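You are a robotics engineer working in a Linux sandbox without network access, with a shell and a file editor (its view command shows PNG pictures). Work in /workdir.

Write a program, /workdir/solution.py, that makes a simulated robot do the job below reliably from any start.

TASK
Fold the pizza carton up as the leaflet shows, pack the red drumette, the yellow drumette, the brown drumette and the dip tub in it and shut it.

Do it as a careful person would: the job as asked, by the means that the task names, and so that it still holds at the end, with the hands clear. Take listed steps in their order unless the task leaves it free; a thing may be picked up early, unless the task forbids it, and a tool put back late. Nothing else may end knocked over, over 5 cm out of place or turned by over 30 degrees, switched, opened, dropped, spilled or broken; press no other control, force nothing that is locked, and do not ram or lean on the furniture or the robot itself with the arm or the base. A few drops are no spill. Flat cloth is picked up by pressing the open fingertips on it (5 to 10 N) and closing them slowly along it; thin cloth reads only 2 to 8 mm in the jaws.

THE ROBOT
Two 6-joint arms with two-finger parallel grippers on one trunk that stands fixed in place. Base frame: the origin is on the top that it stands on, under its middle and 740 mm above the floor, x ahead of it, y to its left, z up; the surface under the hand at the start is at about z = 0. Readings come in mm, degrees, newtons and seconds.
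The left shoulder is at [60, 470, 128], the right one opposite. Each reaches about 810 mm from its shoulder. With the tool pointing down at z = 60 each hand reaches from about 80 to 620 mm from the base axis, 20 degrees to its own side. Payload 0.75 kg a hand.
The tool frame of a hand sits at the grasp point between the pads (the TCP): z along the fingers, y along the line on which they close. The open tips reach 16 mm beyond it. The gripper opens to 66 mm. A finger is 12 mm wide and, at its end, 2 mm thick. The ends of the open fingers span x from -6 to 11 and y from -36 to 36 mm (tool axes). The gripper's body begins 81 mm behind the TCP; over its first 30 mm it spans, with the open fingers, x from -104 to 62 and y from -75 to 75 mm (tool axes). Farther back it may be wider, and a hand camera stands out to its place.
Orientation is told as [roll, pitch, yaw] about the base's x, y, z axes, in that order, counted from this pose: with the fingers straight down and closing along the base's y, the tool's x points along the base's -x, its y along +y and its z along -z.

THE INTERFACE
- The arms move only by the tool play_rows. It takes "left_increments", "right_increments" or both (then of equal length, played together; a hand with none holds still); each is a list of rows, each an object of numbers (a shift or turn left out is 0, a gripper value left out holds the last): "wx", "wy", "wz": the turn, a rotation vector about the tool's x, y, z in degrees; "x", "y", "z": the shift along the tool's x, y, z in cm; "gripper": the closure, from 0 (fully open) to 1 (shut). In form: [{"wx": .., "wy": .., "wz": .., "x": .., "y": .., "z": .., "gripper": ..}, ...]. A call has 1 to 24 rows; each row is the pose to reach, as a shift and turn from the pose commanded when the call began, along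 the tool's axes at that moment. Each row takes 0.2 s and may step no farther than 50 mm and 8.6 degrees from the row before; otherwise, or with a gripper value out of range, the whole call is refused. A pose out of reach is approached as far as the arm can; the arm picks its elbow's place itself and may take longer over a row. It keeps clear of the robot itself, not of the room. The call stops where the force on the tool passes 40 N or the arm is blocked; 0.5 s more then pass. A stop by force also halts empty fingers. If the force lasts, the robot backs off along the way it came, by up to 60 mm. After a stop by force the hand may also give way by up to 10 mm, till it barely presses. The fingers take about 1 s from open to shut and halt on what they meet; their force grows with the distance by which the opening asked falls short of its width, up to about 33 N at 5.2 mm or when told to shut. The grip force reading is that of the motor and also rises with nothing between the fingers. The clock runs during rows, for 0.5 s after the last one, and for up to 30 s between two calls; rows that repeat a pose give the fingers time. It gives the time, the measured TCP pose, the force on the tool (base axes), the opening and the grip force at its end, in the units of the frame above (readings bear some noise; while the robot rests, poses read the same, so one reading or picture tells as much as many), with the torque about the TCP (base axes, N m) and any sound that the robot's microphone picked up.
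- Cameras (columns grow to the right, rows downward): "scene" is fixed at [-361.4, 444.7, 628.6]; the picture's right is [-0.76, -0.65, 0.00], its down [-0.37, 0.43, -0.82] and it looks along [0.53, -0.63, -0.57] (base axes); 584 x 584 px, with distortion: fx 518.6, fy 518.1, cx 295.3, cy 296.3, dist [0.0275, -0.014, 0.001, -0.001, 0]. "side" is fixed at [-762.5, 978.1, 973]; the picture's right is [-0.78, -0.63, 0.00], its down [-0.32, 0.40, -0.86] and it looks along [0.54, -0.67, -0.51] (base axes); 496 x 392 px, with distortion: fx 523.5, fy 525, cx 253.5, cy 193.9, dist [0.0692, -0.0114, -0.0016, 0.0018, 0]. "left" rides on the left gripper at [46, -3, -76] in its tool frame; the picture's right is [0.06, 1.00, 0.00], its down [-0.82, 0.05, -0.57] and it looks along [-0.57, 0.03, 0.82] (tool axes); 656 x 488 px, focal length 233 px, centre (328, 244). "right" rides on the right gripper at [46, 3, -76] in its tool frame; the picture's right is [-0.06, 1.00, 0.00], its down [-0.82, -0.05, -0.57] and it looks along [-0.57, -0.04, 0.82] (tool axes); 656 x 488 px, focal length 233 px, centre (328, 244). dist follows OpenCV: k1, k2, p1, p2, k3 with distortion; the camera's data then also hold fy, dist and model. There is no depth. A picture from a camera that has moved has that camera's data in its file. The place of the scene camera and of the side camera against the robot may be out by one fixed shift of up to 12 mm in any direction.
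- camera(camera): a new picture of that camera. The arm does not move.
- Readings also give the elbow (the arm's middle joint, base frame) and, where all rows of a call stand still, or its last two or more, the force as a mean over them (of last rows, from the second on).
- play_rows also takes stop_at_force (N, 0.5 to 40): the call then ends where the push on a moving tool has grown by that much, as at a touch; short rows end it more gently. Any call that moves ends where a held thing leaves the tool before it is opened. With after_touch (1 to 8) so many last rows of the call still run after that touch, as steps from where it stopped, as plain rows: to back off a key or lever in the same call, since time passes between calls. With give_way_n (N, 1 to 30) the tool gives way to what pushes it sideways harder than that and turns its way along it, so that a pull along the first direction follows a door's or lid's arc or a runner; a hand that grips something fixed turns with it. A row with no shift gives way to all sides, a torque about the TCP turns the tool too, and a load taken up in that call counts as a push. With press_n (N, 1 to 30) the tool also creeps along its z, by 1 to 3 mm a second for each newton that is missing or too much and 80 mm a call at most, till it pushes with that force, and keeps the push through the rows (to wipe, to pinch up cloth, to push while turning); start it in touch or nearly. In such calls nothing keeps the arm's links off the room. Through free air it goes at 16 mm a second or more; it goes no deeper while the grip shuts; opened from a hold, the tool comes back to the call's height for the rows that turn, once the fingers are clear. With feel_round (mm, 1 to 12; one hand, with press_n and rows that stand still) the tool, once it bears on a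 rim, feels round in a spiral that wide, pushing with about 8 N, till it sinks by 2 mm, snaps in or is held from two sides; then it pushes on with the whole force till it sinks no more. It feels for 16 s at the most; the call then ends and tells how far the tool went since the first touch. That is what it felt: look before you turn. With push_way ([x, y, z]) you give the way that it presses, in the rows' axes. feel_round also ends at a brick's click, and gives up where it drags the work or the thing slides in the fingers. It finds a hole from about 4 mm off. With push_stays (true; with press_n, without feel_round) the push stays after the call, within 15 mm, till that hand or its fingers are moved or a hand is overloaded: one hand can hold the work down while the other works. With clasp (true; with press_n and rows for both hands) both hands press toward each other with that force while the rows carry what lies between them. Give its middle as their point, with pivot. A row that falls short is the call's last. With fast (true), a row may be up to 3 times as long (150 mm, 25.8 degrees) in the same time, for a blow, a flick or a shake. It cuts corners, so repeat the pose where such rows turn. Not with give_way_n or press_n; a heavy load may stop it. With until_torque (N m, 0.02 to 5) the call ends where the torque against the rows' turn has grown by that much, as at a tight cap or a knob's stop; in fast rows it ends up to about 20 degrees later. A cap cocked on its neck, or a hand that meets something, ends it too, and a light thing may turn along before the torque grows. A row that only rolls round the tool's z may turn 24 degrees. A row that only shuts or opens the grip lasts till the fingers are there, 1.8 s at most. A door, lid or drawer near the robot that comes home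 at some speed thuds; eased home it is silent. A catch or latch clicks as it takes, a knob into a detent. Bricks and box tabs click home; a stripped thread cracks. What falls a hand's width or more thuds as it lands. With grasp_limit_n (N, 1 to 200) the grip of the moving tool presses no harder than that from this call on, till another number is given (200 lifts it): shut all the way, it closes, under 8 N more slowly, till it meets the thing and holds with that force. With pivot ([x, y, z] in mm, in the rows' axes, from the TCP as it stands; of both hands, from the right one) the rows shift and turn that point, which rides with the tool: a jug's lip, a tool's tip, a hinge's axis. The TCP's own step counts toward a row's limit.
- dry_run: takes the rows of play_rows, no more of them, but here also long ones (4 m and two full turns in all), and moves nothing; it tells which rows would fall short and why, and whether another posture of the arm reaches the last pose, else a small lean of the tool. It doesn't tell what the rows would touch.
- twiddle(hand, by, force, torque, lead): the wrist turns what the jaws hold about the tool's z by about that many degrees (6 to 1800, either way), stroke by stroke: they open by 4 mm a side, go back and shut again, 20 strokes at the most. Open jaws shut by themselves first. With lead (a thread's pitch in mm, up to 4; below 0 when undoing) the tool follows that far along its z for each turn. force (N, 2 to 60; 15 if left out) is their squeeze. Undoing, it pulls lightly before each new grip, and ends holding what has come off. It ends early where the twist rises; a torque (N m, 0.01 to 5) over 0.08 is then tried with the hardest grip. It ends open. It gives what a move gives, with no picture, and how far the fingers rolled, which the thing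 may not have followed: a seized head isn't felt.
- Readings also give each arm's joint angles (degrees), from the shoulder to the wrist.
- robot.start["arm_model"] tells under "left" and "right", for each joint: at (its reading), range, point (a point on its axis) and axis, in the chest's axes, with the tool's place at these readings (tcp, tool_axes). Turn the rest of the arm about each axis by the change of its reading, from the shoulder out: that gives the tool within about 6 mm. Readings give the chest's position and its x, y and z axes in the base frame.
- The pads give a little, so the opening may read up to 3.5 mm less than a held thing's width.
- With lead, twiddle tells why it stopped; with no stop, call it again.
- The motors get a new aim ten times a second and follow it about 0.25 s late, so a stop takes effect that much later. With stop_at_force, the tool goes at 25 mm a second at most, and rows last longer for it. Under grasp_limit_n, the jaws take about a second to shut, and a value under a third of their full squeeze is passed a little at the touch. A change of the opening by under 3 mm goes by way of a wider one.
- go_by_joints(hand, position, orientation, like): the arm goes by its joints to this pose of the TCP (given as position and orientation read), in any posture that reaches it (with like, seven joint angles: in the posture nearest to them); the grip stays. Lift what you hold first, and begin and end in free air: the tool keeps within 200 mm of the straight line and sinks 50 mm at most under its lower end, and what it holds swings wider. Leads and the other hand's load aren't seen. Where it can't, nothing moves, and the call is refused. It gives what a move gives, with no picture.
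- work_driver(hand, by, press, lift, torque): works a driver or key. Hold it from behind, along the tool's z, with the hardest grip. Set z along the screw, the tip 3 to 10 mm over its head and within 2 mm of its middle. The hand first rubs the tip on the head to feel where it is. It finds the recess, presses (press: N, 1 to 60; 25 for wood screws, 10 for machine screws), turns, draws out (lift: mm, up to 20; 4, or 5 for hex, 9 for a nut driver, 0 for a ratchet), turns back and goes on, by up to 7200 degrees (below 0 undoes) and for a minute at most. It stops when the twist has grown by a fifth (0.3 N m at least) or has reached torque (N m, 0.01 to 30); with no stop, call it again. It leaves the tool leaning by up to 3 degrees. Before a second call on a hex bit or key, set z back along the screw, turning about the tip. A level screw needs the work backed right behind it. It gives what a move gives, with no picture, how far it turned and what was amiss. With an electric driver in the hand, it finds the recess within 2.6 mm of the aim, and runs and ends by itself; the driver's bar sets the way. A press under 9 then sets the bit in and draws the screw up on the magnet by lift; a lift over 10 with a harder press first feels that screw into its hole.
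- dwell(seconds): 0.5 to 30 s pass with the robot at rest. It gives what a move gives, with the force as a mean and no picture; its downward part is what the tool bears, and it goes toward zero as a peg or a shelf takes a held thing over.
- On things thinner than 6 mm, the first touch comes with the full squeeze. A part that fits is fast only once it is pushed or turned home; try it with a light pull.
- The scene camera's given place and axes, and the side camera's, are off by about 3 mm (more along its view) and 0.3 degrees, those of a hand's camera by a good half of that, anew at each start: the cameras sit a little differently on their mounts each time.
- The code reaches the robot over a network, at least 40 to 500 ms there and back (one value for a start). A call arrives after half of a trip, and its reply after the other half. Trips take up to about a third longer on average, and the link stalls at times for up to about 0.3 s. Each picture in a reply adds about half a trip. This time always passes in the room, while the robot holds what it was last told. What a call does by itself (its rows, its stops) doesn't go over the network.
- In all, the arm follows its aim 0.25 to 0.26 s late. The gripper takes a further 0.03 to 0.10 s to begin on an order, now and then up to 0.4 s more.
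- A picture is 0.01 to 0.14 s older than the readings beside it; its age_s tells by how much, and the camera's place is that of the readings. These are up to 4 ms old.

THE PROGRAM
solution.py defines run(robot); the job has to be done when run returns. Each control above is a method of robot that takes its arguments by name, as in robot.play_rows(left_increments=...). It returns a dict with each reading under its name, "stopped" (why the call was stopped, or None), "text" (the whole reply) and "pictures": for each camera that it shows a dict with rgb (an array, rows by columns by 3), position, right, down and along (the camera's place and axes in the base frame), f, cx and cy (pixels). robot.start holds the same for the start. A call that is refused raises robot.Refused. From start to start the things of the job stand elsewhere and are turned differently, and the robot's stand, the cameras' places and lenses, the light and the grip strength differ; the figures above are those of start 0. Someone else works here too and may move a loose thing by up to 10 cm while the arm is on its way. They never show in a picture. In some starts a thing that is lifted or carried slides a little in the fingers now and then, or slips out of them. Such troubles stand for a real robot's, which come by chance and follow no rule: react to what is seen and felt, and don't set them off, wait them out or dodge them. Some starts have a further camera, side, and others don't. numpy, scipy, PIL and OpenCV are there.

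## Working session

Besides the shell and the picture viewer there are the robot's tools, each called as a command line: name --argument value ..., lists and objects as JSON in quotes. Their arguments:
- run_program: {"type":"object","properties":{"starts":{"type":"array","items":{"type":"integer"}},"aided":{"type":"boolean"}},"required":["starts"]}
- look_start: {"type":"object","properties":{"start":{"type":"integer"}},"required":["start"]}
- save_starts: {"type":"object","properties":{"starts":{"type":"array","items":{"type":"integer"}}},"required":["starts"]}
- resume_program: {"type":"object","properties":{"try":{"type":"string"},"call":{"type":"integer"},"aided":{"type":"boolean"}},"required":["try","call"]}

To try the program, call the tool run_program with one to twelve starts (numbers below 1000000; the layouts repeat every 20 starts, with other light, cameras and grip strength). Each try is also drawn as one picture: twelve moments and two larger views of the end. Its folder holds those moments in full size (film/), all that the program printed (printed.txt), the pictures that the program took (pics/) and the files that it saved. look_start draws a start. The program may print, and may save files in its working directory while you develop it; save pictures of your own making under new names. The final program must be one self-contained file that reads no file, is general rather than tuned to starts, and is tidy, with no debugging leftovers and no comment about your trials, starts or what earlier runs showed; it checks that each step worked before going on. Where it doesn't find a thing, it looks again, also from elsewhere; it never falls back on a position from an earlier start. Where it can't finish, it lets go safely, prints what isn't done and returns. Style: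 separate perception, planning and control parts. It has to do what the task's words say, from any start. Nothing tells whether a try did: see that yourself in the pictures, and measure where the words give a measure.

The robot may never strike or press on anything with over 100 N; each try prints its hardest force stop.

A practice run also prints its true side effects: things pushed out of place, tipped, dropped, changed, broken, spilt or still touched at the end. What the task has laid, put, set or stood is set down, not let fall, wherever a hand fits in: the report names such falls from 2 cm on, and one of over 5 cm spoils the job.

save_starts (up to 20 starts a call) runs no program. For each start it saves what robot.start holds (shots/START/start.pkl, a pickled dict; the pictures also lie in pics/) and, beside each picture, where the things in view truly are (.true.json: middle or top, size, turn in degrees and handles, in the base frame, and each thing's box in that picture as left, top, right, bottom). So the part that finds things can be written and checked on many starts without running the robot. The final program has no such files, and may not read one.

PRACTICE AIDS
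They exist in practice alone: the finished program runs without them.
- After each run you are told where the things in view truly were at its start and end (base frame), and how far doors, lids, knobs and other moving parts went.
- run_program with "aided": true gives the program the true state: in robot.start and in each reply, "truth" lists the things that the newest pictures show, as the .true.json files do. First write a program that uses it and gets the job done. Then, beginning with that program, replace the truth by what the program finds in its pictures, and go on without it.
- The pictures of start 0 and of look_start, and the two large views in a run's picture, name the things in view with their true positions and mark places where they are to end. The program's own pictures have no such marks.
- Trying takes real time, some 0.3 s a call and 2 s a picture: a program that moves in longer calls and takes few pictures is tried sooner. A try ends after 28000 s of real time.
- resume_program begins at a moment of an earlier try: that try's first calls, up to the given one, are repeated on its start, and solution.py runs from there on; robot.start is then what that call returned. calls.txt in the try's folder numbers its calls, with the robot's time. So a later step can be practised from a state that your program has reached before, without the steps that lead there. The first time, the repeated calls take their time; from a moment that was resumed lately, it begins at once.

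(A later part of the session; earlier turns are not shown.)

```bash
cd /workdir && cat p/e_plan.py p/m_arms.py
```

```text
# ======================================================================================
# Planning: where the carton has to stand for each step, and which hand does what
# ======================================================================================

LEAST_EASE = 0.3
LATTICE = np.stack(np.meshgrid(np.arange(15.0, 481, 15), np.arange(-400.0, 331, 15), np.arange(0.0, 360, 5), indexing="ij"), -1)
PLACES = LATTICE.reshape(-1, 3)
HOPELESS = 3000.0


class Option(NamedTuple):
    """A way for one hand to do a step: its telling tool poses as a function of the carton's poses."""
    hand: str
    tools: Callable
    how: object = None
    cost: float = 0.0
    gripper: np.ndarray = None  # the balls' middles in the carton's frame, if they are fixed in it


def fixed_to_carton(hand, tools, how=None, cost=0.0):
    tools = np.array(tools)
    return Option(hand, lambda cartons: cartons[..., None, :, :] @ tools, how, cost, apply(tools, GRIPPER_BALLS[:, :3]))


def leaning_home(hand, tips, yaw, lean, how=None, cost=0.0):
    """Fingertips at points of the carton, the tool turned and leaning with respect to the way to its shoulder."""
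    def tools(cartons):
        points = apply(cartons, tips)
        way = SHOULDER[hand] - points.mean(-2)
        heading = atan2(way[..., 1], way[..., 0])
        rot = pointing(heading + 180 + yaw, lean, heading)[..., None, :, :]
        return pose(points - rot @ FINGERTIP, rot)
    return Option(hand, tools, how, cost + lean)


class Need:
    """What a step needs: room for the carton's points, one of the options and, if there are helpers, one that fits
    with it. If they are in step, the two hands take their poses together, one by one."""

    def __init__(self, points, options, helpers=None, fits=lambda option, helper: True, in_step=False):
        def crowding(option, helper):
            if option.hand == helper.hand or not fits(option, helper):
                return np.inf
            if option.gripper is None or helper.gripper is None:
                return 0.0
            radii = GRIPPER_BALLS[:, 3]
            return self.price(ball_gap((option.gripper, radii), (helper.gripper, radii), in_step) / AT_EASE["apart"])

        self.points, self.options, self.helpers, self.in_step = points, options, helpers, in_step
        self.crowding = np.array([[crowding(option, helper) for helper in helpers] if helpers else [0.0] for option in options])

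    @staticmethod
    def price(ease):
        return np.where(ease >= LEAST_EASE, 250 * (1 - np.minimum(ease, 1)), np.inf)


class Stage(NamedTuple):
    """A part of the job: what it needs, as a function of the panels' angles, and the angles that it leaves."""
    name: str
    need: Callable
    leaves: dict


class Plan(NamedTuple):
    way: np.ndarray  # the carton's places, from where it is to where the step is done
    option: Option
    helper: Option
    ease: float


def place_number(place):
    return int(norm(np.c_[PLACES[:, :2] - place[:2], 3 * wrap(PLACES[:, 2] - place[2])], axis=1).argmin())


def shape_after(stages):
    return {**dict.fromkeys(PANELS, 0.0), **{panel: angle for stage in stages for panel, angle in stage.leaves.items()}}


def handles(angles):
    """The walls by which the carton can be gripped. Without one it can be slid, but not turned."""
    return [name for name in SIDES if angles[name] > 55]


def option_balls(carton, hand, tools):
    return arm_balls(hand, tools(carton), joints_for(hand, tools(carton)))


class Planner:
    """Looks ahead over all stages, in a lattice of places. Things that can be put aside don't count there: the tub,
    and the dish as long as the carton is being folded, if that is asked for."""

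    def __init__(self, room, groups, without_dish=False):
        self.room, self.groups, self.without_dish = room, groups, without_dish
        number = np.arange(len(PLACES)).reshape(LATTICE.shape[:3])
        self.links = np.hstack([[number[:-1].ravel(), number[1:].ravel()], [number[:, :-1].ravel(), number[:, 1:].ravel()],
                                [number.ravel(), np.roll(number, 1, 2).ravel()]])
        self.forget()

    def forget(self):
        self._outlooks, self._prices = {}, {}

    def _absent(self, done):
        return (TUB, "dish") if self.without_dish and not shape_after(done)["back wall"] else (TUB,)

    def _prices_at(self, need, places, but):
        """(numbers of the places that might do, ease and price of each option and each helper there)."""
        def rate(options):
            cartons = flat_pose(places[usable])
            ease = np.array([self.room.ease(option.hand, option.tools(cartons), but) for option in options])
            return ease, np.array([[option.cost] for option in options]) + need.price(ease)

        usable = np.arange(len(places))
        ease, price = rate(need.options)
        usable = np.nonzero(np.isfinite(price).any(0))[0]
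        alone = np.ones((1, len(usable))), np.zeros((1, len(usable)))
        return usable, ease[:, usable], price[:, usable], *(rate(need.helpers) if need.helpers else alone)

    def best(self, need, places, costs, but=()):
        """(cost, place's number, option, helper, ease) of the cheapest way to meet a need at one of these places."""
        found = (np.inf,)
        if not need.options or need.helpers == []:
            return found
        usable, ease, price, helper_ease, helper_price = self._prices_at(need, places, but)
        room = self.room.carton_gap(places[usable], need.points, but) / AT_EASE["gap"]
        prices = price[:, None] + helper_price + need.price(room) + costs[usable]
        hopes = prices + need.crowding[..., None]
        for n in np.argsort(hopes.min((0, 1))):
            balls = functools.cache(functools.partial(option_balls, flat_pose(places[usable[n]])))
            for i, j in sorted(map(tuple, np.argwhere(hopes[..., n] < found[0])), key=lambda pair: hopes[(*pair, n)])[:40]:
                if hopes[i, j, n] < found[0]:
                    option, helper = need.options[i], need.helpers[j] if need.helpers else None
                    apart = ball_gap(balls(*option[:2]), balls(*helper[:2]), need.in_step) / AT_EASE["apart"] if helper else 1
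                    if prices[i, j, n] + need.price(apart) < found[0]:
                        found = (prices[i, j, n] + need.price(apart), usable[n], option, helper,
                                 min(ease[i, n], helper_ease[j, n], room[n], apart))
        return found

    def _spread(self, costs, gaps, turning, least=6):
        """For each place, the least sum of a place's cost and the way from there; and the place before it on that way."""
        toll = np.where(gaps >= least, 4.5 * (1 + np.clip(20.0 - gaps, 0, 30) / 5), np.inf)[self.links].max(0)
        toll[-len(PLACES):] += 0 if turning else np.inf
        free, sources = np.isfinite(toll), np.nonzero(np.isfinite(costs))[0]
        ends = np.hstack([self.links[:, free], [np.full(len(sources), len(PLACES)), sources]])
        graph = sparse.coo_matrix((np.r_[toll[free], costs[sources] + 1], tuple(ends)), (len(PLACES) + 1,) * 2)
        sums, before = csgraph.dijkstra(graph, directed=False, indices=len(PLACES), return_predecessors=True)
        return sums[:-1].astype(np.float32), before[:-1]

    def _stage_costs(self, stage, done):
        """For each place, the cost of doing a stage there, and all the rest. The arms are tried at a sample of places."""
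        need, absent = stage.need(shape_after(done)), self._absent(done)
        room = need.price(self.room.lattice_gaps(LATTICE, need.points, absent) / AT_EASE["gap"])
        prices = self._prices.setdefault(stage.name, np.full(len(PLACES), np.nan, np.float32))
        some = np.nonzero(np.isfinite(room) & np.isnan(prices) & (PLACES @ [1, 2, 3] // 15 % 3 == 0))[0]
        prices[some] = np.inf
        for batch in np.array_split(some, len(some) // 1000 + 1) if need.options and need.helpers != [] else []:
            usable, _, price, _, helper_price = self._prices_at(need, PLACES[batch], absent)
            prices[batch[usable]] = (price[:, None] + helper_price + need.crowding[..., None]).min((0, 1))
        return np.fmin(room + prices, HOPELESS) + self.outlook([*done, stage])

    def pending(self, done):
        """The stages that may come next."""
        names = {stage.name for stage in done}
        return next(filter(None, ([stage for stage in group if stage.name not in names] for group in self.groups)), [])

    def _choices(self, done):
        key = frozenset(stage.name for stage in done)
        if key not in self._outlooks:
            shape = shape_after(done)
            gaps = self.room.lattice_gaps(LATTICE, carton_points(shape), self._absent(done))
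            self._outlooks[key] = [(stage, *self._spread(self._stage_costs(stage, done), gaps, handles(shape))) for stage in self.pending(done)]
        return self._outlooks[key]

    def outlook(self, done):
        """For each place, the cost of the rest of the job from there."""
        return np.min([costs for _, costs, _ in self._choices(done)] or [np.zeros(len(PLACES))], 0)

    def next_stage(self, done, place):
        """The stage that is best done next, and the lattice's way to where it is done."""
        way = [place_number(place)]
        stage, _, before = min(self._choices(done), key=lambda choice: choice[1][way[0]])
        while before[way[-1]] < len(PLACES):
            way.append(before[way[-1]])
        return stage, PLACES[way]

    def cost(self, done, place):
        return self.outlook(done)[place_number(place)]

    def swept(self, done, place, count=99):
        """Points (x, y) over which the carton is expected to pass in the next stages."""
        done, points = list(done), [apply(flat_pose(place), carton_points(shape_after(done)))]
        while self.pending(done) and len(points) <= count:
            stage, way = self.next_stage(done, place)
            points.append(apply(flat_pose(way[::-1][::2]), carton_points(shape_after(done))).reshape(-1, 3))
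            done, place = [*done, stage], way[-1]
        return np.vstack(points)[:, :2]

    def plan(self, need, place, angles, outlook, but=()):
        """Where and how a step is best done, in view of what comes after it; None if nowhere."""
        here, turning = place_number(place), handles(angles)
        places = PLACES if turning else PLACES * [1, 1, 0] + place * Z
        near = norm(np.c_[PLACES[:, :2] - PLACES[here, :2], 3 * wrap(PLACES[:, 2] - PLACES[here, 2])], axis=1) < 16
        gaps = self.room.lattice_gaps(LATTICE, carton_points(angles), but)
        ways, before = self._spread(np.where(np.arange(len(PLACES)) == here, 0, np.inf), gaps, turning, min(6, gaps[here] - 2))
        costs = ways + outlook + 110
        found = self.best(need, place[None], outlook[near].min(keepdims=True), but)
        found = found[0], None, *found[2:]
        order = np.nonzero((costs < found[0]) & (self.room.lattice_gaps(LATTICE, need.points, but) >= LEAST_EASE * AT_EASE["gap"]))[0]
        order = order[np.argsort(costs[order])]
        for batch in np.array_split(order, len(order) // 500 + 1):
            if not len(batch) or found[0] < costs[batch[0]] + 60:
                break
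            better = self.best(need, places[batch], costs[batch], but)
            if better[0] < found[0]:
                found = better[0], batch[better[1]], *better[2:]
        if found[0] == np.inf:
            return None
        numbers = [] if found[1] is None else [found[1]]
        while numbers and before[numbers[0]] not in (here, len(PLACES)):
            numbers.insert(0, before[numbers[0]])
        way = np.vstack([place, places[numbers]])
        way[:, 2] = np.unwrap(way[:, 2], period=360)
        return Plan(way, *found[2:])

    def leg(self, way, points, holds):
        """The longest straight move along a way that one of the holds can make: (places, hold)."""
        least = min(8.0, self.room.carton_gap(way, points).min() - 3)
        for end in way[:0:-1]:
            places = np.linspace(way[0], end, int(norm((end - way[0]) * [1, 1, 3]) / 12) + 2)
            if self.room.carton_gap(places, points).min() >= least:
                eases = [self.room.ease(hold.hand, hold.tools(flat_pose(places)).reshape(1, -1, 4, 4))[0] for hold in holds]
                prices = Need.price(np.array(eases)) + [hold.cost for hold in holds]
                if prices.min() < np.inf:
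                    return places, holds[prices.argmin()]
        raise Trouble("no hand can move the carton")

# ======================================================================================
# Control: the arms
# ======================================================================================


def rows_between(a, b, speed, spin):
    """How many rows it takes from one pose to another."""
    way = max(norm(b[:3, 3] - a[:3, 3]) / speed, norm(rotvec(a[:3, :3].T @ b[:3, :3])) / spin)
    return max(1, int(np.ceil(way - 1e-6)))


class Arm:
    """What an arm was last told."""

    def __init__(self, hand, reply):
        self.told = read_tool(reply, hand)
        self.q = read_joints(reply, hand)
        self.way = np.zeros(6)
        self.opening = FULL_OPENING
        self.push = 0.0
        self.bearing = 0.0  # the finger that carries the push: -1, 1, or 0 for both
        self.anchored = False


class Arms:
    """Moves the tools along true poses: allows for the arms' errors, their sag, friction and give."""

    def __init__(self, robot, estimate):
        self.robot, self.estimate, self.reply = robot, estimate, robot.start
        self.arm = {hand: Arm(hand, robot.start) for hand in HANDS}
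        self.clicks = 0

    def reading(self, hand, what):
        return self.reply[f"{hand}_{what}"]

    def joints(self, hand):
        return read_joints(self.reply, hand)

    def tool(self, hand):
        return self.estimate.tool(hand, self.joints(hand))

    def goal(self, hand):
        return self.estimate.tool(hand, self.arm[hand].q)

    def _halt(self, hands, why):
        """A move has ended early: from now on the arms count from where they are."""
        for hand in hands:
            arm = self.arm[hand]
            arm.told, arm.q, arm.push, arm.anchored = read_tool(self.reply, hand), self.joints(hand), 0.0, False
            arm.opening = max(self.reading(hand, "opening"), 0.1)
        raise Trouble(why)

    def _call(self, control, hands, **arguments):
        try:
            self.reply = getattr(self.robot, control)(**arguments)
        except self.robot.Refused as refusal:
            self._halt(hands, str(refusal))

    def _command(self, hand, tool):
        """Rows count from the pose last commanded; a move by joints makes that pose a known one."""
        angles = Rotation.from_matrix(tool[:3, :3] @ TOOL_DOWN).as_euler("xyz", degrees=True)
        self._call("go_by_joints", [hand], hand=hand, position=tool[:3, 3].tolist(), orientation=angles.tolist(),
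                   like=np.insert(self.arm[hand].q, 2, 0.0).tolist())

    def anchor(self, hand):
        arm = self.arm[hand]
        arm.way = np.zeros(6)
        arm.told = tool_pose(hand, arm.q + joint_lag(hand, arm.q, arm.way))
        self._command(hand, arm.told)
        arm.anchored = True

    def _samples(self, hand, steps):
        """(tool pose, opening, push) for each row."""
        arm, rows = self.arm[hand], []
        last = (self.goal(hand), arm.opening, arm.push)
        for step in steps:
            goal = tuple(old if new is None else new for old, new in zip(last, step))
            count = max(rows_between(last[0], goal[0], step.speed, step.spin),
                        int(np.ceil(max((goal[2] - last[2]) / 6, (last[2] - goal[2]) / 12))))
            for share in np.arange(1, count + 1) / count:
                opening = last[1] + (goal[1] - last[1]) * share if last[1] > 0 and goal[1] > 0 else goal[1]
                rows.append((blend(last[0], goal[0], share), opening, last[2] + (goal[2] - last[2]) * share))
            last = goal
        return rows

    def _aims(self, hand, samples):
        """(pose to command, opening) for each row, from what the arm was last told on."""
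        arm = self.arm[hand]
        aims = [(arm.told, arm.opening)]
        for tool, opening, push in samples:
            q = self.estimate.joints(hand, tool)
            arm.way = np.clip(arm.way + (q - arm.q) / 0.15, -1, 1)
            width = opening if opening > 0 else self.reading(hand, "opening")
            give = joint_spring(hand, q, -push * Z, FINGERTIP + arm.bearing * width / 2 * Y)
            arm.told = tool_pose(hand, q + joint_lag(hand, q, arm.way) + give)
            arm.q, arm.opening, arm.push = q, opening, push
            aims.append((arm.told, opening))
        return aims

    @staticmethod
    def _rows(aims):
        rows = []
        for (_, before), (tool, opening) in zip(aims, aims[1:]):
            change = inv(aims[0][0]) @ tool
            row = dict(zip(("wx", "wy", "wz", "x", "y", "z"), np.r_[rotvec(change[:3, :3]), change[:3, 3] / 10].tolist()))
            if abs(opening - before) > 1e-6:
                row["gripper"] = float(np.clip(1 - opening / FULL_OPENING, 0, 1))
            rows.append(row)
        return rows

    def move(self, paths, carrying=False, **options):
        """Plays {hand: steps} together."""
        samples = {hand: self._samples(hand, steps) for hand, steps in paths.items()}
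        count = max(map(len, samples.values()))
        for hand, rows in samples.items():
            rows += rows[-1:] * (count - len(rows))
            if joint_margin(self.estimate.joints(hand, np.array([row[0] for row in rows]))).min() < min(0.5, joint_margin(self.arm[hand].q) - 1):
                raise Trouble(f"the {hand} hand can't reach")
        aims = {hand: self._aims(hand, rows) for hand, rows in samples.items()}
        for i in range(count, 0, -1):
            parts = max(rows_between(rows[i - 1][0], rows[i][0], 48, 8.3) for rows in aims.values())
            for rows in aims.values():
                rows[i:i] = [(blend(rows[i - 1][0], rows[i][0], k / parts), rows[i][1]) for k in range(1, parts)]
        self._play(aims, carrying, options)

    def _play(self, aims, carrying, options):
        done, count = 0, len(next(iter(aims.values()))) - 1
        while done < count:
            rows = {f"{hand}_increments": self._rows(aims[hand][done:done + 25]) for hand in aims}
            self._call("play_rows", aims, **rows, **options)
            self.clicks += (self.reply.get("heard") or "").count("click")
            stopped = self.reply["stopped"]
            if not stopped:
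                done += 24
            elif "left the tool" in stopped and not carrying:  # only card that came off the fingers
                done += int(re.search(r"row (\d+)", stopped).group(1))
                for hand in aims:
                    self._command(hand, aims[hand][done][0])
            else:
                self._halt(aims, stopped)

    def fingertip(self, hand):
        """The tip that carries the push, in the tool's frame."""
        return FINGERTIP + self.arm[hand].bearing * self.reading(hand, "opening") / 2 * Y

    def land(self, hand, steps, level):
        """Ends these steps with a light touch on a surface at this height, and learns the arm's error from it."""
        for push in (5.0, 9.0, 13.0, 17.0, 21.0, 25.0):
            self.move({hand: steps + [Step(push=push), Step()]})
            if self.reading(hand, "wrist_force")[2] > 5.5:
                return self.estimate.touch(hand, self.joints(hand), self.fingertip(hand), level)
            steps = []
        raise Trouble(f"the {hand} hand finds nothing to rest on")

    def push_for(self, hand, force):
        """The push to ask for next, so that the hand comes to press with this force."""
        return max(0.0, self.arm[hand].push + np.clip(0.6 * (force - self.reading(hand, "wrist_force")[2]), -9, 9))

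    def bear(self, hand, force):
        """Presses down where the hand rests, with about this force."""
        for _ in range(6):
            if abs(self.reading(hand, "wrist_force")[2] - force) < 3:
                return
            self.move({hand: [Step(push=self.push_for(hand, force)), Step()]})

    def follow(self, hand, route, opening=None, carrying=False):
        """Goes through free air through these joint angles."""
        if not self.arm[hand].anchored:
            self.anchor(hand)
        steps, last = [], self.arm[hand].q
        for q in route:
            for count in itertools.count(1):
                tools = [self.estimate.tool(hand, between) for between in np.linspace(last, q, count + 1)]
                if all(rows_between(a, b, 38, 7.2) == 1 for a, b in zip(tools, tools[1:])):
                    break
            steps += [Step(tool, opening, speed=45, spin=8) for tool in tools[1:]]
            last = q
        self.move({hand: steps}, carrying)
```

```bash
cd /workdir && cat p/f_moves.py
```

```text
# ======================================================================================
# Planning: the hands' moves for each stage, in the carton's frame
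# ======================================================================================

BERTHS = {"red drumette": (-47, -23, 90), "yellow drumette": (0, -23, -90), "brown drumette": (47, -23, 90), TUB: (24, 47, 90)}
CARRY_HEIGHT = 72.0
BACK_SWING = 104.0


class Step(NamedTuple):
    """A pose, an opening and a downward push to go to; what is None stays as it is."""
    pose: np.ndarray = None
    opening: float = None
    push: float = None
    speed: float = 25.0  # mm a row
    spin: float = 6.0  # degrees a row


def crease_frame(name, angles, along=0.0):
    """On a panel's crease, at the underside of its parent: x across the crease, z to the inside."""
    return panel_frames(angles)[PANELS[name]["parent"]] @ PANELS[name]["crease"] @ pose(along * Y)


def astride(frame, flip, angle, depth, sway=0.0):
    """Fingers on both sides of a panel at this angle, their tips so far from its crease."""
    panel = frame @ pose(CARD / 2 * Z, turn(-Y, angle - 90))
    return panel @ with_tip_at(depth * Z, turn(X, sway) @ pointing(90 * flip))


def between_tips(tip, other, flip, way):
    """Tool pose with the two fingertips at these points, pointing as nearly as it can this way."""
    y = flip * (tip - other) / norm(tip - other)
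    x = np.cross(y, way) / norm(np.cross(y, way))
    return with_tip_at((tip + other) / 2, np.c_[x, y, np.cross(x, y)])


class Pinch(NamedTuple):
    """A hand across a crease: one fingertip on the card inside it, one at the panel's edge."""
    frame: np.ndarray
    flip: int

    def inner(self, roll, opening, x, z=CARD):
        return self.frame @ with_tip_at([x, 0, z], turn(-Y, roll) @ pointing(90 * self.flip), self.flip * opening / 2)

    def outer(self, roll, opening, x, z=0.0):
        return self.inner(roll, -opening, x, z)


def clear_of_carton(options, *shapes):
    """The options with which the gripper's body stays off the carton, as it is folded in these shapes."""
    radii, card = GRIPPER_BALLS[FINGER_BALLS:, 3], cKDTree(carton_points(*shapes))
    return [option for option in options if (card.query(option.gripper[:, FINGER_BALLS:])[0] - radii).min() > 3]


def rests(angles, spots, leans):
    """Ways to rest the fingertips on flat card, at any of these spots."""
    return clear_of_carton([fixed_to_carton(hand, [with_tip_at((*spot, z), pointing(yaw, *lean)) for z in (CARD + 75, CARD)], "rest", lean[0])
                            for hand in HANDS for spot in spots for yaw in (0, 90, 180, 270) for lean in leans(yaw)], angles)


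def holds(angles, upright=False, later=None):
    """A standing wall is a handle; till there is one, the blank is slid with the fingertips."""
    walls = dict.fromkeys(handles(angles), 0.0)
    if angles["inner wall"] > 80:
        walls["front wall"] = 3.3  # it is folded double
    if not walls:
        return rests(angles, [(0, 0), (-40, -40), (40, -40), (-40, 40), (40, 40), (0, 190), (-45, -130), (45, -130)],
                     lambda yaw: [(0, 0), (25, yaw), (25, yaw + 180)])
    found = []
    for (name, inward), flip, along, sway in itertools.product(walls.items(), (1, -1), (0, -45, 45), (0, -20, 20, -40, 40)):
        if abs(along - 0.7 * sway) <= 60:  # else the fingers would lean into a corner
            frame = crease_frame(name, angles, along) @ pose(-inward * X)
            tools = [astride(frame, flip, angle, depth, sway) for angle in [min(angles[name] + 8, 90)] + [91] * upright for depth in (76, 24)]
            found += [fixed_to_carton(hand, tools, name, abs(sway) + abs(along) / 3) for hand in HANDS]
    return clear_of_carton(found, angles, later or angles)


def viewpoint(room, hand, mount, points, card, yaws):
    """The tool pose from which a hand's camera has the best view of these points; None if it has none."""
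    middle = points.mean(0) * [1, 1, 0]
    heading = atan2(*(SHOULDER[hand] - middle)[1::-1])
    back, aside, height, yaw, lean = np.array(list(itertools.product(range(-60, 361, 60), (-70, 0, 70), (110, 170, 230), yaws, (0, 20, 35)))).T
    rot = pointing(heading + 180 + yaw, lean, heading)
    tools = pose(middle + np.c_[back, aside, height] @ turn(Z, heading).T - rot @ FINGERTIP, rot)
    gaps = (cKDTree(card).query(apply(tools, GRIPPER_BALLS[:, :3]))[0] - GRIPPER_BALLS[:, 3]).min(1)
    seen = apply(inv(tools @ mount), points)
    x, y, z = np.moveaxis(seen, -1, 0)
    in_view = (np.abs(x) < 1.3 * z) & (-z < y) & (y < 0.1 * z)
    worth = (in_view * (200 / np.maximum(norm(seen, axis=-1), 200)) ** 2).mean(1) * (1 - np.abs(yaw - np.mean(yaws)) / 500)
    worth *= (room.ease(hand, tools[:, None]) > 0.7) & (gaps > 30)
    return tools[worth.argmax()] if worth.max() > 0.02 else None


def held_need(angles, options, later=None, upright=False, **more):
    """One hand works while the other holds a wall."""
    later = {**angles, **(later or {})}
    return Need(carton_points(angles, later), options, holds(angles, upright, later), **more)


def pinch_need(name, angles):
    """Room to raise a panel; the blank drifts inward on the way."""
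    width, drift = PANEL_WIDTH[name], 10 + max(0.0, 40 - angles[name]) / 2
    alongs = {"side": (20, -20, 50, -50), "wing": (0, -25, 25), "flap": (0, -45, 45)}[name.split()[-1]]
    options = []
    for hand, flip, along in itertools.product(HANDS, (1, -1), alongs):
        frame = crease_frame(name, angles, along)
        pinch = Pinch(frame, flip)
        tools = [pinch.outer(-5, 66, width + 8, 70), pinch.outer(-5, 66, width + 8), pinch.inner(45, 45, -15)]
        if name != "flap":
            tools.append(astride(frame, flip, 142, 14))
        if "wing" in name:
            tools.append(pinch.inner(45, 22, -40))
        options.append(fixed_to_carton(hand, tools, (flip, along), abs(along) / 3))
    points = carton_points(*({**angles, name: angle} for angle in (angles[name], 45, 90, 135)))
    return Need(np.vstack([points, points - drift * crease_frame(name, angles)[:3, 0]]), clear_of_carton(options, angles))


def ear_arc(name, angles):
    """Fingertip points that sweep an ear in. They follow the ear with its side a little short of upright."""
    side = name.split()[0] + " side"
    crease = PANELS[name]["crease"]
    touched = (crease[:3, 3] + 43 * crease[:3, 0]) * [132 / 116, 1, 0]

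    def tip(angle, off):
        return apply(panel_frames({side: max(77, angles[side]), name: angle})[name], touched - off * Z) - 20 * Z

    first, top = max(0.0, angles[name] - 5), 178 if "back" in name else 150
    arc = [tip(first, 30 - first / 10)] + [tip(angle, 8) for angle in np.linspace(first, top, 11)]
    back = [tip(top - 30, 8), tip(top - 60, 8), tip(top - 85, 14)]
    return np.array([arc[0] + 55 * Z, *arc, *back, back[-1] + 55 * Z])


def ear_need(name, angles):
    tips = ear_arc(name, angles)[[0, 1, 5, 8, 12, 16]]
    return held_need(angles, [leaning_home(hand, tips, yaw, lean, (yaw, lean))
                              for hand in HANDS for yaw in (-90, -45, 0, 45, 90) for lean in (0, 20)])


def front_point(wall, bend, far, off):
    """The point so far along the inner wall and so far off its outer face. The wall top's crease gives first."""
    top = min(bend - min(bend / 2, 12), 88)
    return apply(panel_frames({"front wall": wall, "wall top": top, "inner wall": bend - top})["inner wall"], [0, -141.2 - far, -off])


def front_lift(flip, along, steepest):
    """Tool poses with which one finger gets under the front's edge, swings the front wall up and creases the wall top."""
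    def under(wall, bend=0.0, off=0.0):
        slope = np.clip(0.8 * wall + 0.25 * bend + 12, 52, steepest)
        _, y, z = front_point(wall, bend, 34, off + 12 * max(0.0, sin(slope - 6 - wall - bend)))
        return pinch.outer(slope - 90, 60, -86.5 - y, max(4.0, z))

    pinch = Pinch(crease_frame("front wall", {}, along), flip)
    ready = pinch.outer(-38, 60, 116, 4)
    return np.array([shifted(ready, 50 * Z), ready, *(under(wall, min(wall / 2, 14)) for wall in range(0, 91, 10)),
                     *(under(93, bend) for bend in (35, 55, 72, 86)), under(88, 60), under(65, 42), under(46, 36, 22)])


def lift_need(angles):
    options = [fixed_to_carton(hand, front_lift(*how)[[0, 1, 2, 6, 11, 15, 18]], how, abs(how[1]) / 3)
               for hand in HANDS for how in itertools.product((1, -1), (0, -42, 42), (58, 90))]
    return held_need(angles, options, {"front wall": 45}, upright=True)


def front_roll(angles, flip, sign):
    """Steps with which one finger rolls the inner wall over. The other first pushes the nearer side upright, so that
    its ear sinks under the wall top, and then goes round to back the front wall."""
    def step(wall, bend, far, off, lean, other=None):
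        tip = front_point(wall, bend, far, off) + 62 * sign * X
        other = tip + [57 * sign, 3, -27] if other is None else np.array(other) * [sign, 1, 1]
        return Step(between_tips(tip, other, flip, turn(X, lean) @ -Z), norm(tip - other), speed=7)

    wall, bend = angles["front wall"], angles["wall top"] + angles["inner wall"]
    far = np.interp(bend, (50, 90), (30, -6))  # an inner wall that is far over already is met at its crease
    touch = step(wall, bend, far, 6, np.clip(70 - 0.6 * (wall + bend), 14, 38))
    return [touch._replace(pose=shifted(touch.pose, [0, -30, 50]), speed=25),
            touch._replace(pose=shifted(touch.pose, [0, -24, 0]), speed=15), touch,
            step(65, bend + 10, far, 3, 14), step(78, max(56, bend), far / 2 + 17, 2, 6), step(89, max(72, bend), 33, 1, 0),
            step(89, max(74, bend), 33, 1, 0, (92, -56, 38)), step(90, max(88, bend), 34, 0, 0, (92, -56, 37)),
            step(90, 104, 35, 0, 0, (92, -56, 34)), step(90, 120, 35, 2, 0, (94, -60, 30)), step(90, 122, 35, 2, 0, (103, -82, 30)),
            step(90, 123, 35, 1, 0, (95, -100, 30)), step(90, 125, 35, 1, 0, (77, -99, 30)), step(90, 135, 37, 1, 0, (63, -93, 26)),
            step(90, 144, 39, 1, 0, (62, -91, 20)), step(90, 152, 41, 1, 0, (62, -91, 16)), step(90, 160, 41, 1, 0, (62, -92, 15))]


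def front_grip(flip, sign, depth):
    return astride(crease_frame("front wall", {}, 62 * sign) @ pose(-1.5 * X), flip, 100 if depth < 20 else 90, depth)


def roll_need(angles):
    def tools(flip, sign):
        steps = front_roll(angles, flip, sign)
        return [steps[i].pose for i in (0, 1, 4, 6, 9, 11, 16)] + [front_grip(flip, sign, depth) for depth in (11, 70)]

    options = [fixed_to_carton(hand, tools(flip, sign), (flip, sign)) for hand in HANDS for flip in (1, -1) for sign in (1, -1)]
    return held_need(angles, options, upright=True, fits=lambda option, hold: hold.how == SIDES[option.how[1] > 0])


def press_need(angles):
    return Need(carton_points(angles), [
        fixed_to_carton(hand, [with_tip_at((x, -83, z), turn(Y, sway) @ pointing(yaw)) for z in (90, 51)], cost=abs(x) + abs(sway))
        for hand in HANDS for x in (0, -30, 30) for yaw in (90, -90) for sway in (0, -20, 20)])


def back_lift(angles, flip, along):
    """Tool poses with which one finger gets under the flap and swings the lid up by it."""
    pinch, flap = Pinch(crease_frame("back wall", {}, along), flip), angles["flap"]

    def under(swing, off=0.0):
        slope, lid = np.clip(0.5 * swing + 50, 52, 100), max(min(swing / 4, 10), swing - 91)
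        shape = {"back wall": swing - lid, "lid": lid, "flap": flap + min(swing, 6)}
        off += 18 * max(0.0, sin(slope - 6 - swing - flap))
        _, y, z = apply(panel_frames(shape)["flap"], [0, 316, -off])
        return pinch.outer(slope - 90, 56, y - 86.5, max(4.0, z))

    ready, rest = shifted(under(0), 24 * Y), springs_back_to(90) + springs_back_to(BACK_SWING - 90)
    return np.array([shifted(ready, 50 * Z), ready, *map(under, np.linspace(0, BACK_SWING, 15)),
                     *map(under, np.linspace(BACK_SWING, rest, 7)[1:]), under(rest - 4, 25)])


def back_need(angles):
    options = [fixed_to_carton(hand, back_lift(angles, flip, along)[[0, 1, 2, 6, 10, 13, 16]], (flip, along), abs(along) / 3)
               for hand in HANDS for flip in (1, -1) for along in (0, -50, 50)]
    shapes = [{**angles, "back wall": wall, "lid": lid} for wall, lid in ((0, 0), (25, 0), (55, 0), (90, BACK_SWING - 90))]
    pins = rests(shapes[-1], [(0, 10), (-40, 10), (40, 10)], lambda yaw: [(20, -90), (25, -45), (25, -135), (30, -10), (30, -170)])
    return Need(carton_points(*shapes), options, pins)


def grips(name):
    """(tool pose in the thing's frame, cost): across the thick end of a drumette, or across the tub."""
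    tip = (0, 0, 13) if name == TUB else (-17, 0, 6)
    return [(with_tip_at(tip, turn(Y, sway) @ pointing(yaw)), abs(sway)) for yaw in (0, 180) for sway in (0, -18, 18, -32, 32)]


def picks(room, name, thing, card=np.empty((0, 3))):
    """The ways to pick a thing up, clear of these points of the carton: (hand, turn about the thing, grip, cost)."""
    found = []
    for hand, spun, (grip, cost) in itertools.product(HANDS, range(0, 360, 30) if name == TUB else [0], grips(name)):
        tool = thing @ pose(rot=turn(Z, spun)) @ grip
        ease = room.ease(hand, np.array([[shifted(tool, CARRY_HEIGHT * Z), tool]]), (name, "dish"))[0]
        gap = (cdist(card, apply(tool, GRIPPER_BALLS[:, :3])) - GRIPPER_BALLS[:, 3]).min(initial=99)
        found.append((hand, spun, grip, cost + Need.price(min(ease, gap / AT_EASE["gap"]))))
    return sorted((pick for pick in found if pick[3] < np.inf), key=lambda pick: pick[3])


def pack_need(name, ways_to_pick, angles):
    x, y, yaw = BERTHS[name]
    best = {}
    for (hand, spun, grip, cost), about in itertools.product(ways_to_pick[::-1], (0, 180)):
        tool = pose((x, y, CARD), turn(Z, yaw + about)) @ grip
        best[hand, about, grip.tobytes()] = fixed_to_carton(hand, [shifted(tool, CARRY_HEIGHT * Z), tool], (spun, grip), cost + about / 10)
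    points = carton_points(angles)
    elbow_room = points[np.abs(points[:, 1]) < 90] * [1.2, 1.2, 1]
    return Need(np.vstack([points, elbow_room]), clear_of_carton(best.values(), angles))


def tub_move(room, tub, card, swept):
    """(way to pick it, tool pose where it is put): takes the tub far from where the carton will pass."""
    spots = np.array(list(itertools.product(range(0, 561, 25), range(-550, 601, 25), [0])), float)
    free = np.minimum(cKDTree(swept).query(spots[:, :2])[0], 1.5 * room.gap(spots + 20 * Z, (TUB,)))
    costs = 0.05 * norm(spots - tub[:3, 3], axis=1) - np.minimum(free, 130)
    spots, costs = spots[free > 50], costs[free > 50]
    found, seen = (np.inf,), set()
    for hand, spun, grip, cost in picks(room, TUB, tub, card):
        if (hand, grip.tobytes()) not in seen and len(spots):
            seen.add((hand, grip.tobytes()))
            for about in range(0, 360, 30):
                tools = pose(spots, turn(Z, about)) @ grip
                ease = room.ease(hand, np.stack([pose(CARRY_HEIGHT * Z) @ tools, tools], 1), (TUB,))
                prices = costs + (cost + Need.price(ease)) / 4
                if prices.min() < found[0]:
                    found = prices.min(), (hand, spun, grip), tools[prices.argmin()]
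    return found[1:]


def dish_drags(room, dish, shifts):
    """For each shift of the dish: (cost, hand, fingertips' pose in its frame), with the tips between the drumettes."""
    found = [(np.inf, None, None)] * len(shifts)
    for hand, y, yaw, lean in itertools.product(HANDS, (-31, 31), (90, -90), (0, -20, 20)):
        above, down = (with_tip_at((0, y, DISH_FLOOR + z), pointing(yaw, lean)) for z in (75, 0))
        tools = pose(shifts[:, None] * np.array([0, 0, 0.5, 1, 1])[:, None]) @ dish @ np.array([above, down, down, down, above])
        costs = abs(lean) + Need.price(room.ease(hand, tools, ("dish",)))
        found = [min(old, (cost, hand, down), key=lambda drag: drag[0]) for old, cost in zip(found, costs)]
    return found


def dish_points():
    return np.array(list(itertools.product(np.linspace(-62, 62, 6), np.linspace(-100, 100, 9), [12])))


def dish_shift(room, dish, card, swept):
    """The shift that takes the dish, in a straight line, far from where the carton will pass."""
    shifts = np.array(list(itertools.product(range(-200, 401, 25), range(-100, 501, 25), [0])), float)
    passed = apply(dish, dish_points()) + shifts[:, None, None] * np.linspace(0.1, 1, 10)[:, None, None]
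    gaps = np.minimum(room.gap(passed, ("dish",)), cKDTree(card[:, :2]).query(passed[..., :2])[0]).min((1, 2))
    able = (gaps > 12) & (passed[:, -1, :, 0].min(1) > TABLE_EDGE + 20)
    free = cKDTree(swept).query(passed[able, -1, :, :2])[0].min(1)
    costs = 0.05 * norm(shifts[able], axis=1) - np.minimum(free, 110) + [drag[0] / 4 for drag in dish_drags(room, dish, shifts[able])]
    return shifts[able][costs.argmin()] if np.isfinite(costs).any() else None


def flap_point(wall, lid, flap, x, off):
    """A point off the flap's outer face, two thirds of the way to its edge."""
    return apply(panel_frames({"back wall": wall, "lid": lid, "flap": flap})["flap"], [x, 322, -off])


def lid_swing(angles, x, yaw, lean, towards):
    """Steps with which the rear hand swings the lid over by its flap, and later stands behind the back wall."""
    def step(tip, share=1.0, speed=16):
        return Step(with_tip_at(tip, pointing(yaw, lean * share, towards)), speed=speed)

    wall, lid, flap = (angles[name] for name in ("back wall", "lid", "flap"))
    shapes = [*np.linspace((wall, lid), (90, min(lid + 14, 48)), 6), *np.linspace((90, min(lid + 14, 48)), (90, 62), 5)[1:]]
    ready = flap_point(wall, lid, flap, -1.3 * x, 28)
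    swing = [step(ready + 50 * Z, 0), step(ready, 0)]
    swing += [step(flap_point(*shape, flap + 6, -1.3 * x, 4), share) for shape, share in zip(shapes, np.linspace(0, 1, 10))]
    back = [step((-1.3 * x, -55, 155)), step((0, 70, 110)), step((x, 108, 75)), step((x, 106, 30), speed=12), step((x, 93, 30), speed=4)]
    return swing, back


def flap_tuck(angles, x, flip, sway):
    """Steps with which the front hand rests on the front wall, takes the lid over, pokes the flap in behind the
    inner wall, and presses the lid down with its other finger."""
    def step(tip, lean, opening, speed):
        rot = turn(Y, sway) @ turn(X, lean) @ pointing(90 - 90 * flip)
        return Step(with_tip_at(tip, rot, -flip * opening / 2), opening, speed=speed)

    flap = angles["flap"]
    rest = [step((x, -85, z), 40, 3, speed) for z, speed in ((95, 25), (59, 12), (51, 3))]
    take = [step((x, -122, 72), 38, 10, 14), step((x, -130, 125), 34, 25, 14), step(flap_point(90, 62, flap, x, 22), 30, 46, 14),
            step(flap_point(90, 64, flap + 9, x, 1), 30, 46, 5)]
    tuck = [step(flap_point(90, lid, angle, x, 1), 30, 46, 4) for lid, angle in ((65, 72), (67, 86), (69, 100), (72, 110), (76, 110), (79, 106))]
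    press = [step((x, y, z), lean, 40, 4) for y, z, lean in ((-79, 55, 24), (-84, 57, 12), (-86, 59, -4))]
    return rest, take, tuck, press


def shut_need(angles):
    options, helpers = [], []
    for x in (-40, 40):
        for yaw, leaning in itertools.product((0, 90, 180, 270), ((18, 90), (25, 90 + x), (25, 90 + 2 * x))):
            swing, back = lid_swing(angles, x, yaw, *leaning)
            steps = swing[0], swing[1], swing[7], swing[-1], swing[-1], back[-1], back[-1]
            options += [fixed_to_carton(hand, [step.pose for step in steps], (x, yaw, *leaning), leaning[0]) for hand in HANDS]
        for flip, sway in itertools.product((1, -1), (0, -22, 22)):
            rest, take, tuck, press = flap_tuck(angles, x, flip, sway)
            steps = rest[0], rest[2], rest[2], rest[2], take[2], tuck[3], press[-1]
            helpers += [fixed_to_carton(hand, [step.pose for step in steps], (x, flip, sway), abs(sway)) for hand in HANDS]
    shapes = [angles] + [{**angles, "back wall": wall, "lid": lid} for wall, lid in ((60, 10), (90, 15), (90, 60))]
    return Need(carton_points(*shapes), options, helpers, lambda option, helper: option.how[0] == helper.how[0], in_step=True)


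def leaflet_stages(ways_to_pick):
    """The job's stages in the leaflet's order; within a group the order is free."""
    def panels(names, need, angle):
        return [Stage(name, functools.partial(need, name), {name: angle}) for name in names]

    def packing(name):
        return [Stage(name, lambda angles: pack_need(name, ways_to_pick(name), angles), {})]

    return [panels(SIDES, pinch_need, 70), panels(FRONT_EARS, ear_need, 72),
            [Stage("front wall", lift_need, {"front wall": 46, "wall top": 33})],
            [Stage("inner wall", roll_need, dict.fromkeys(LOCKED, 90))], [Stage("tabs", press_need, {})],
            panels(("right back ear", "left back ear"), ear_need, 88),
            panels(("right wing", "left wing"), pinch_need, 96) + panels(["flap"], pinch_need, 45),
            [Stage("back wall", back_need, {"back wall": 30})], *map(packing, BERTHS),
            [Stage("lid", shut_need, {"back wall": 88, "lid": 90, "flap": 88})]]
```

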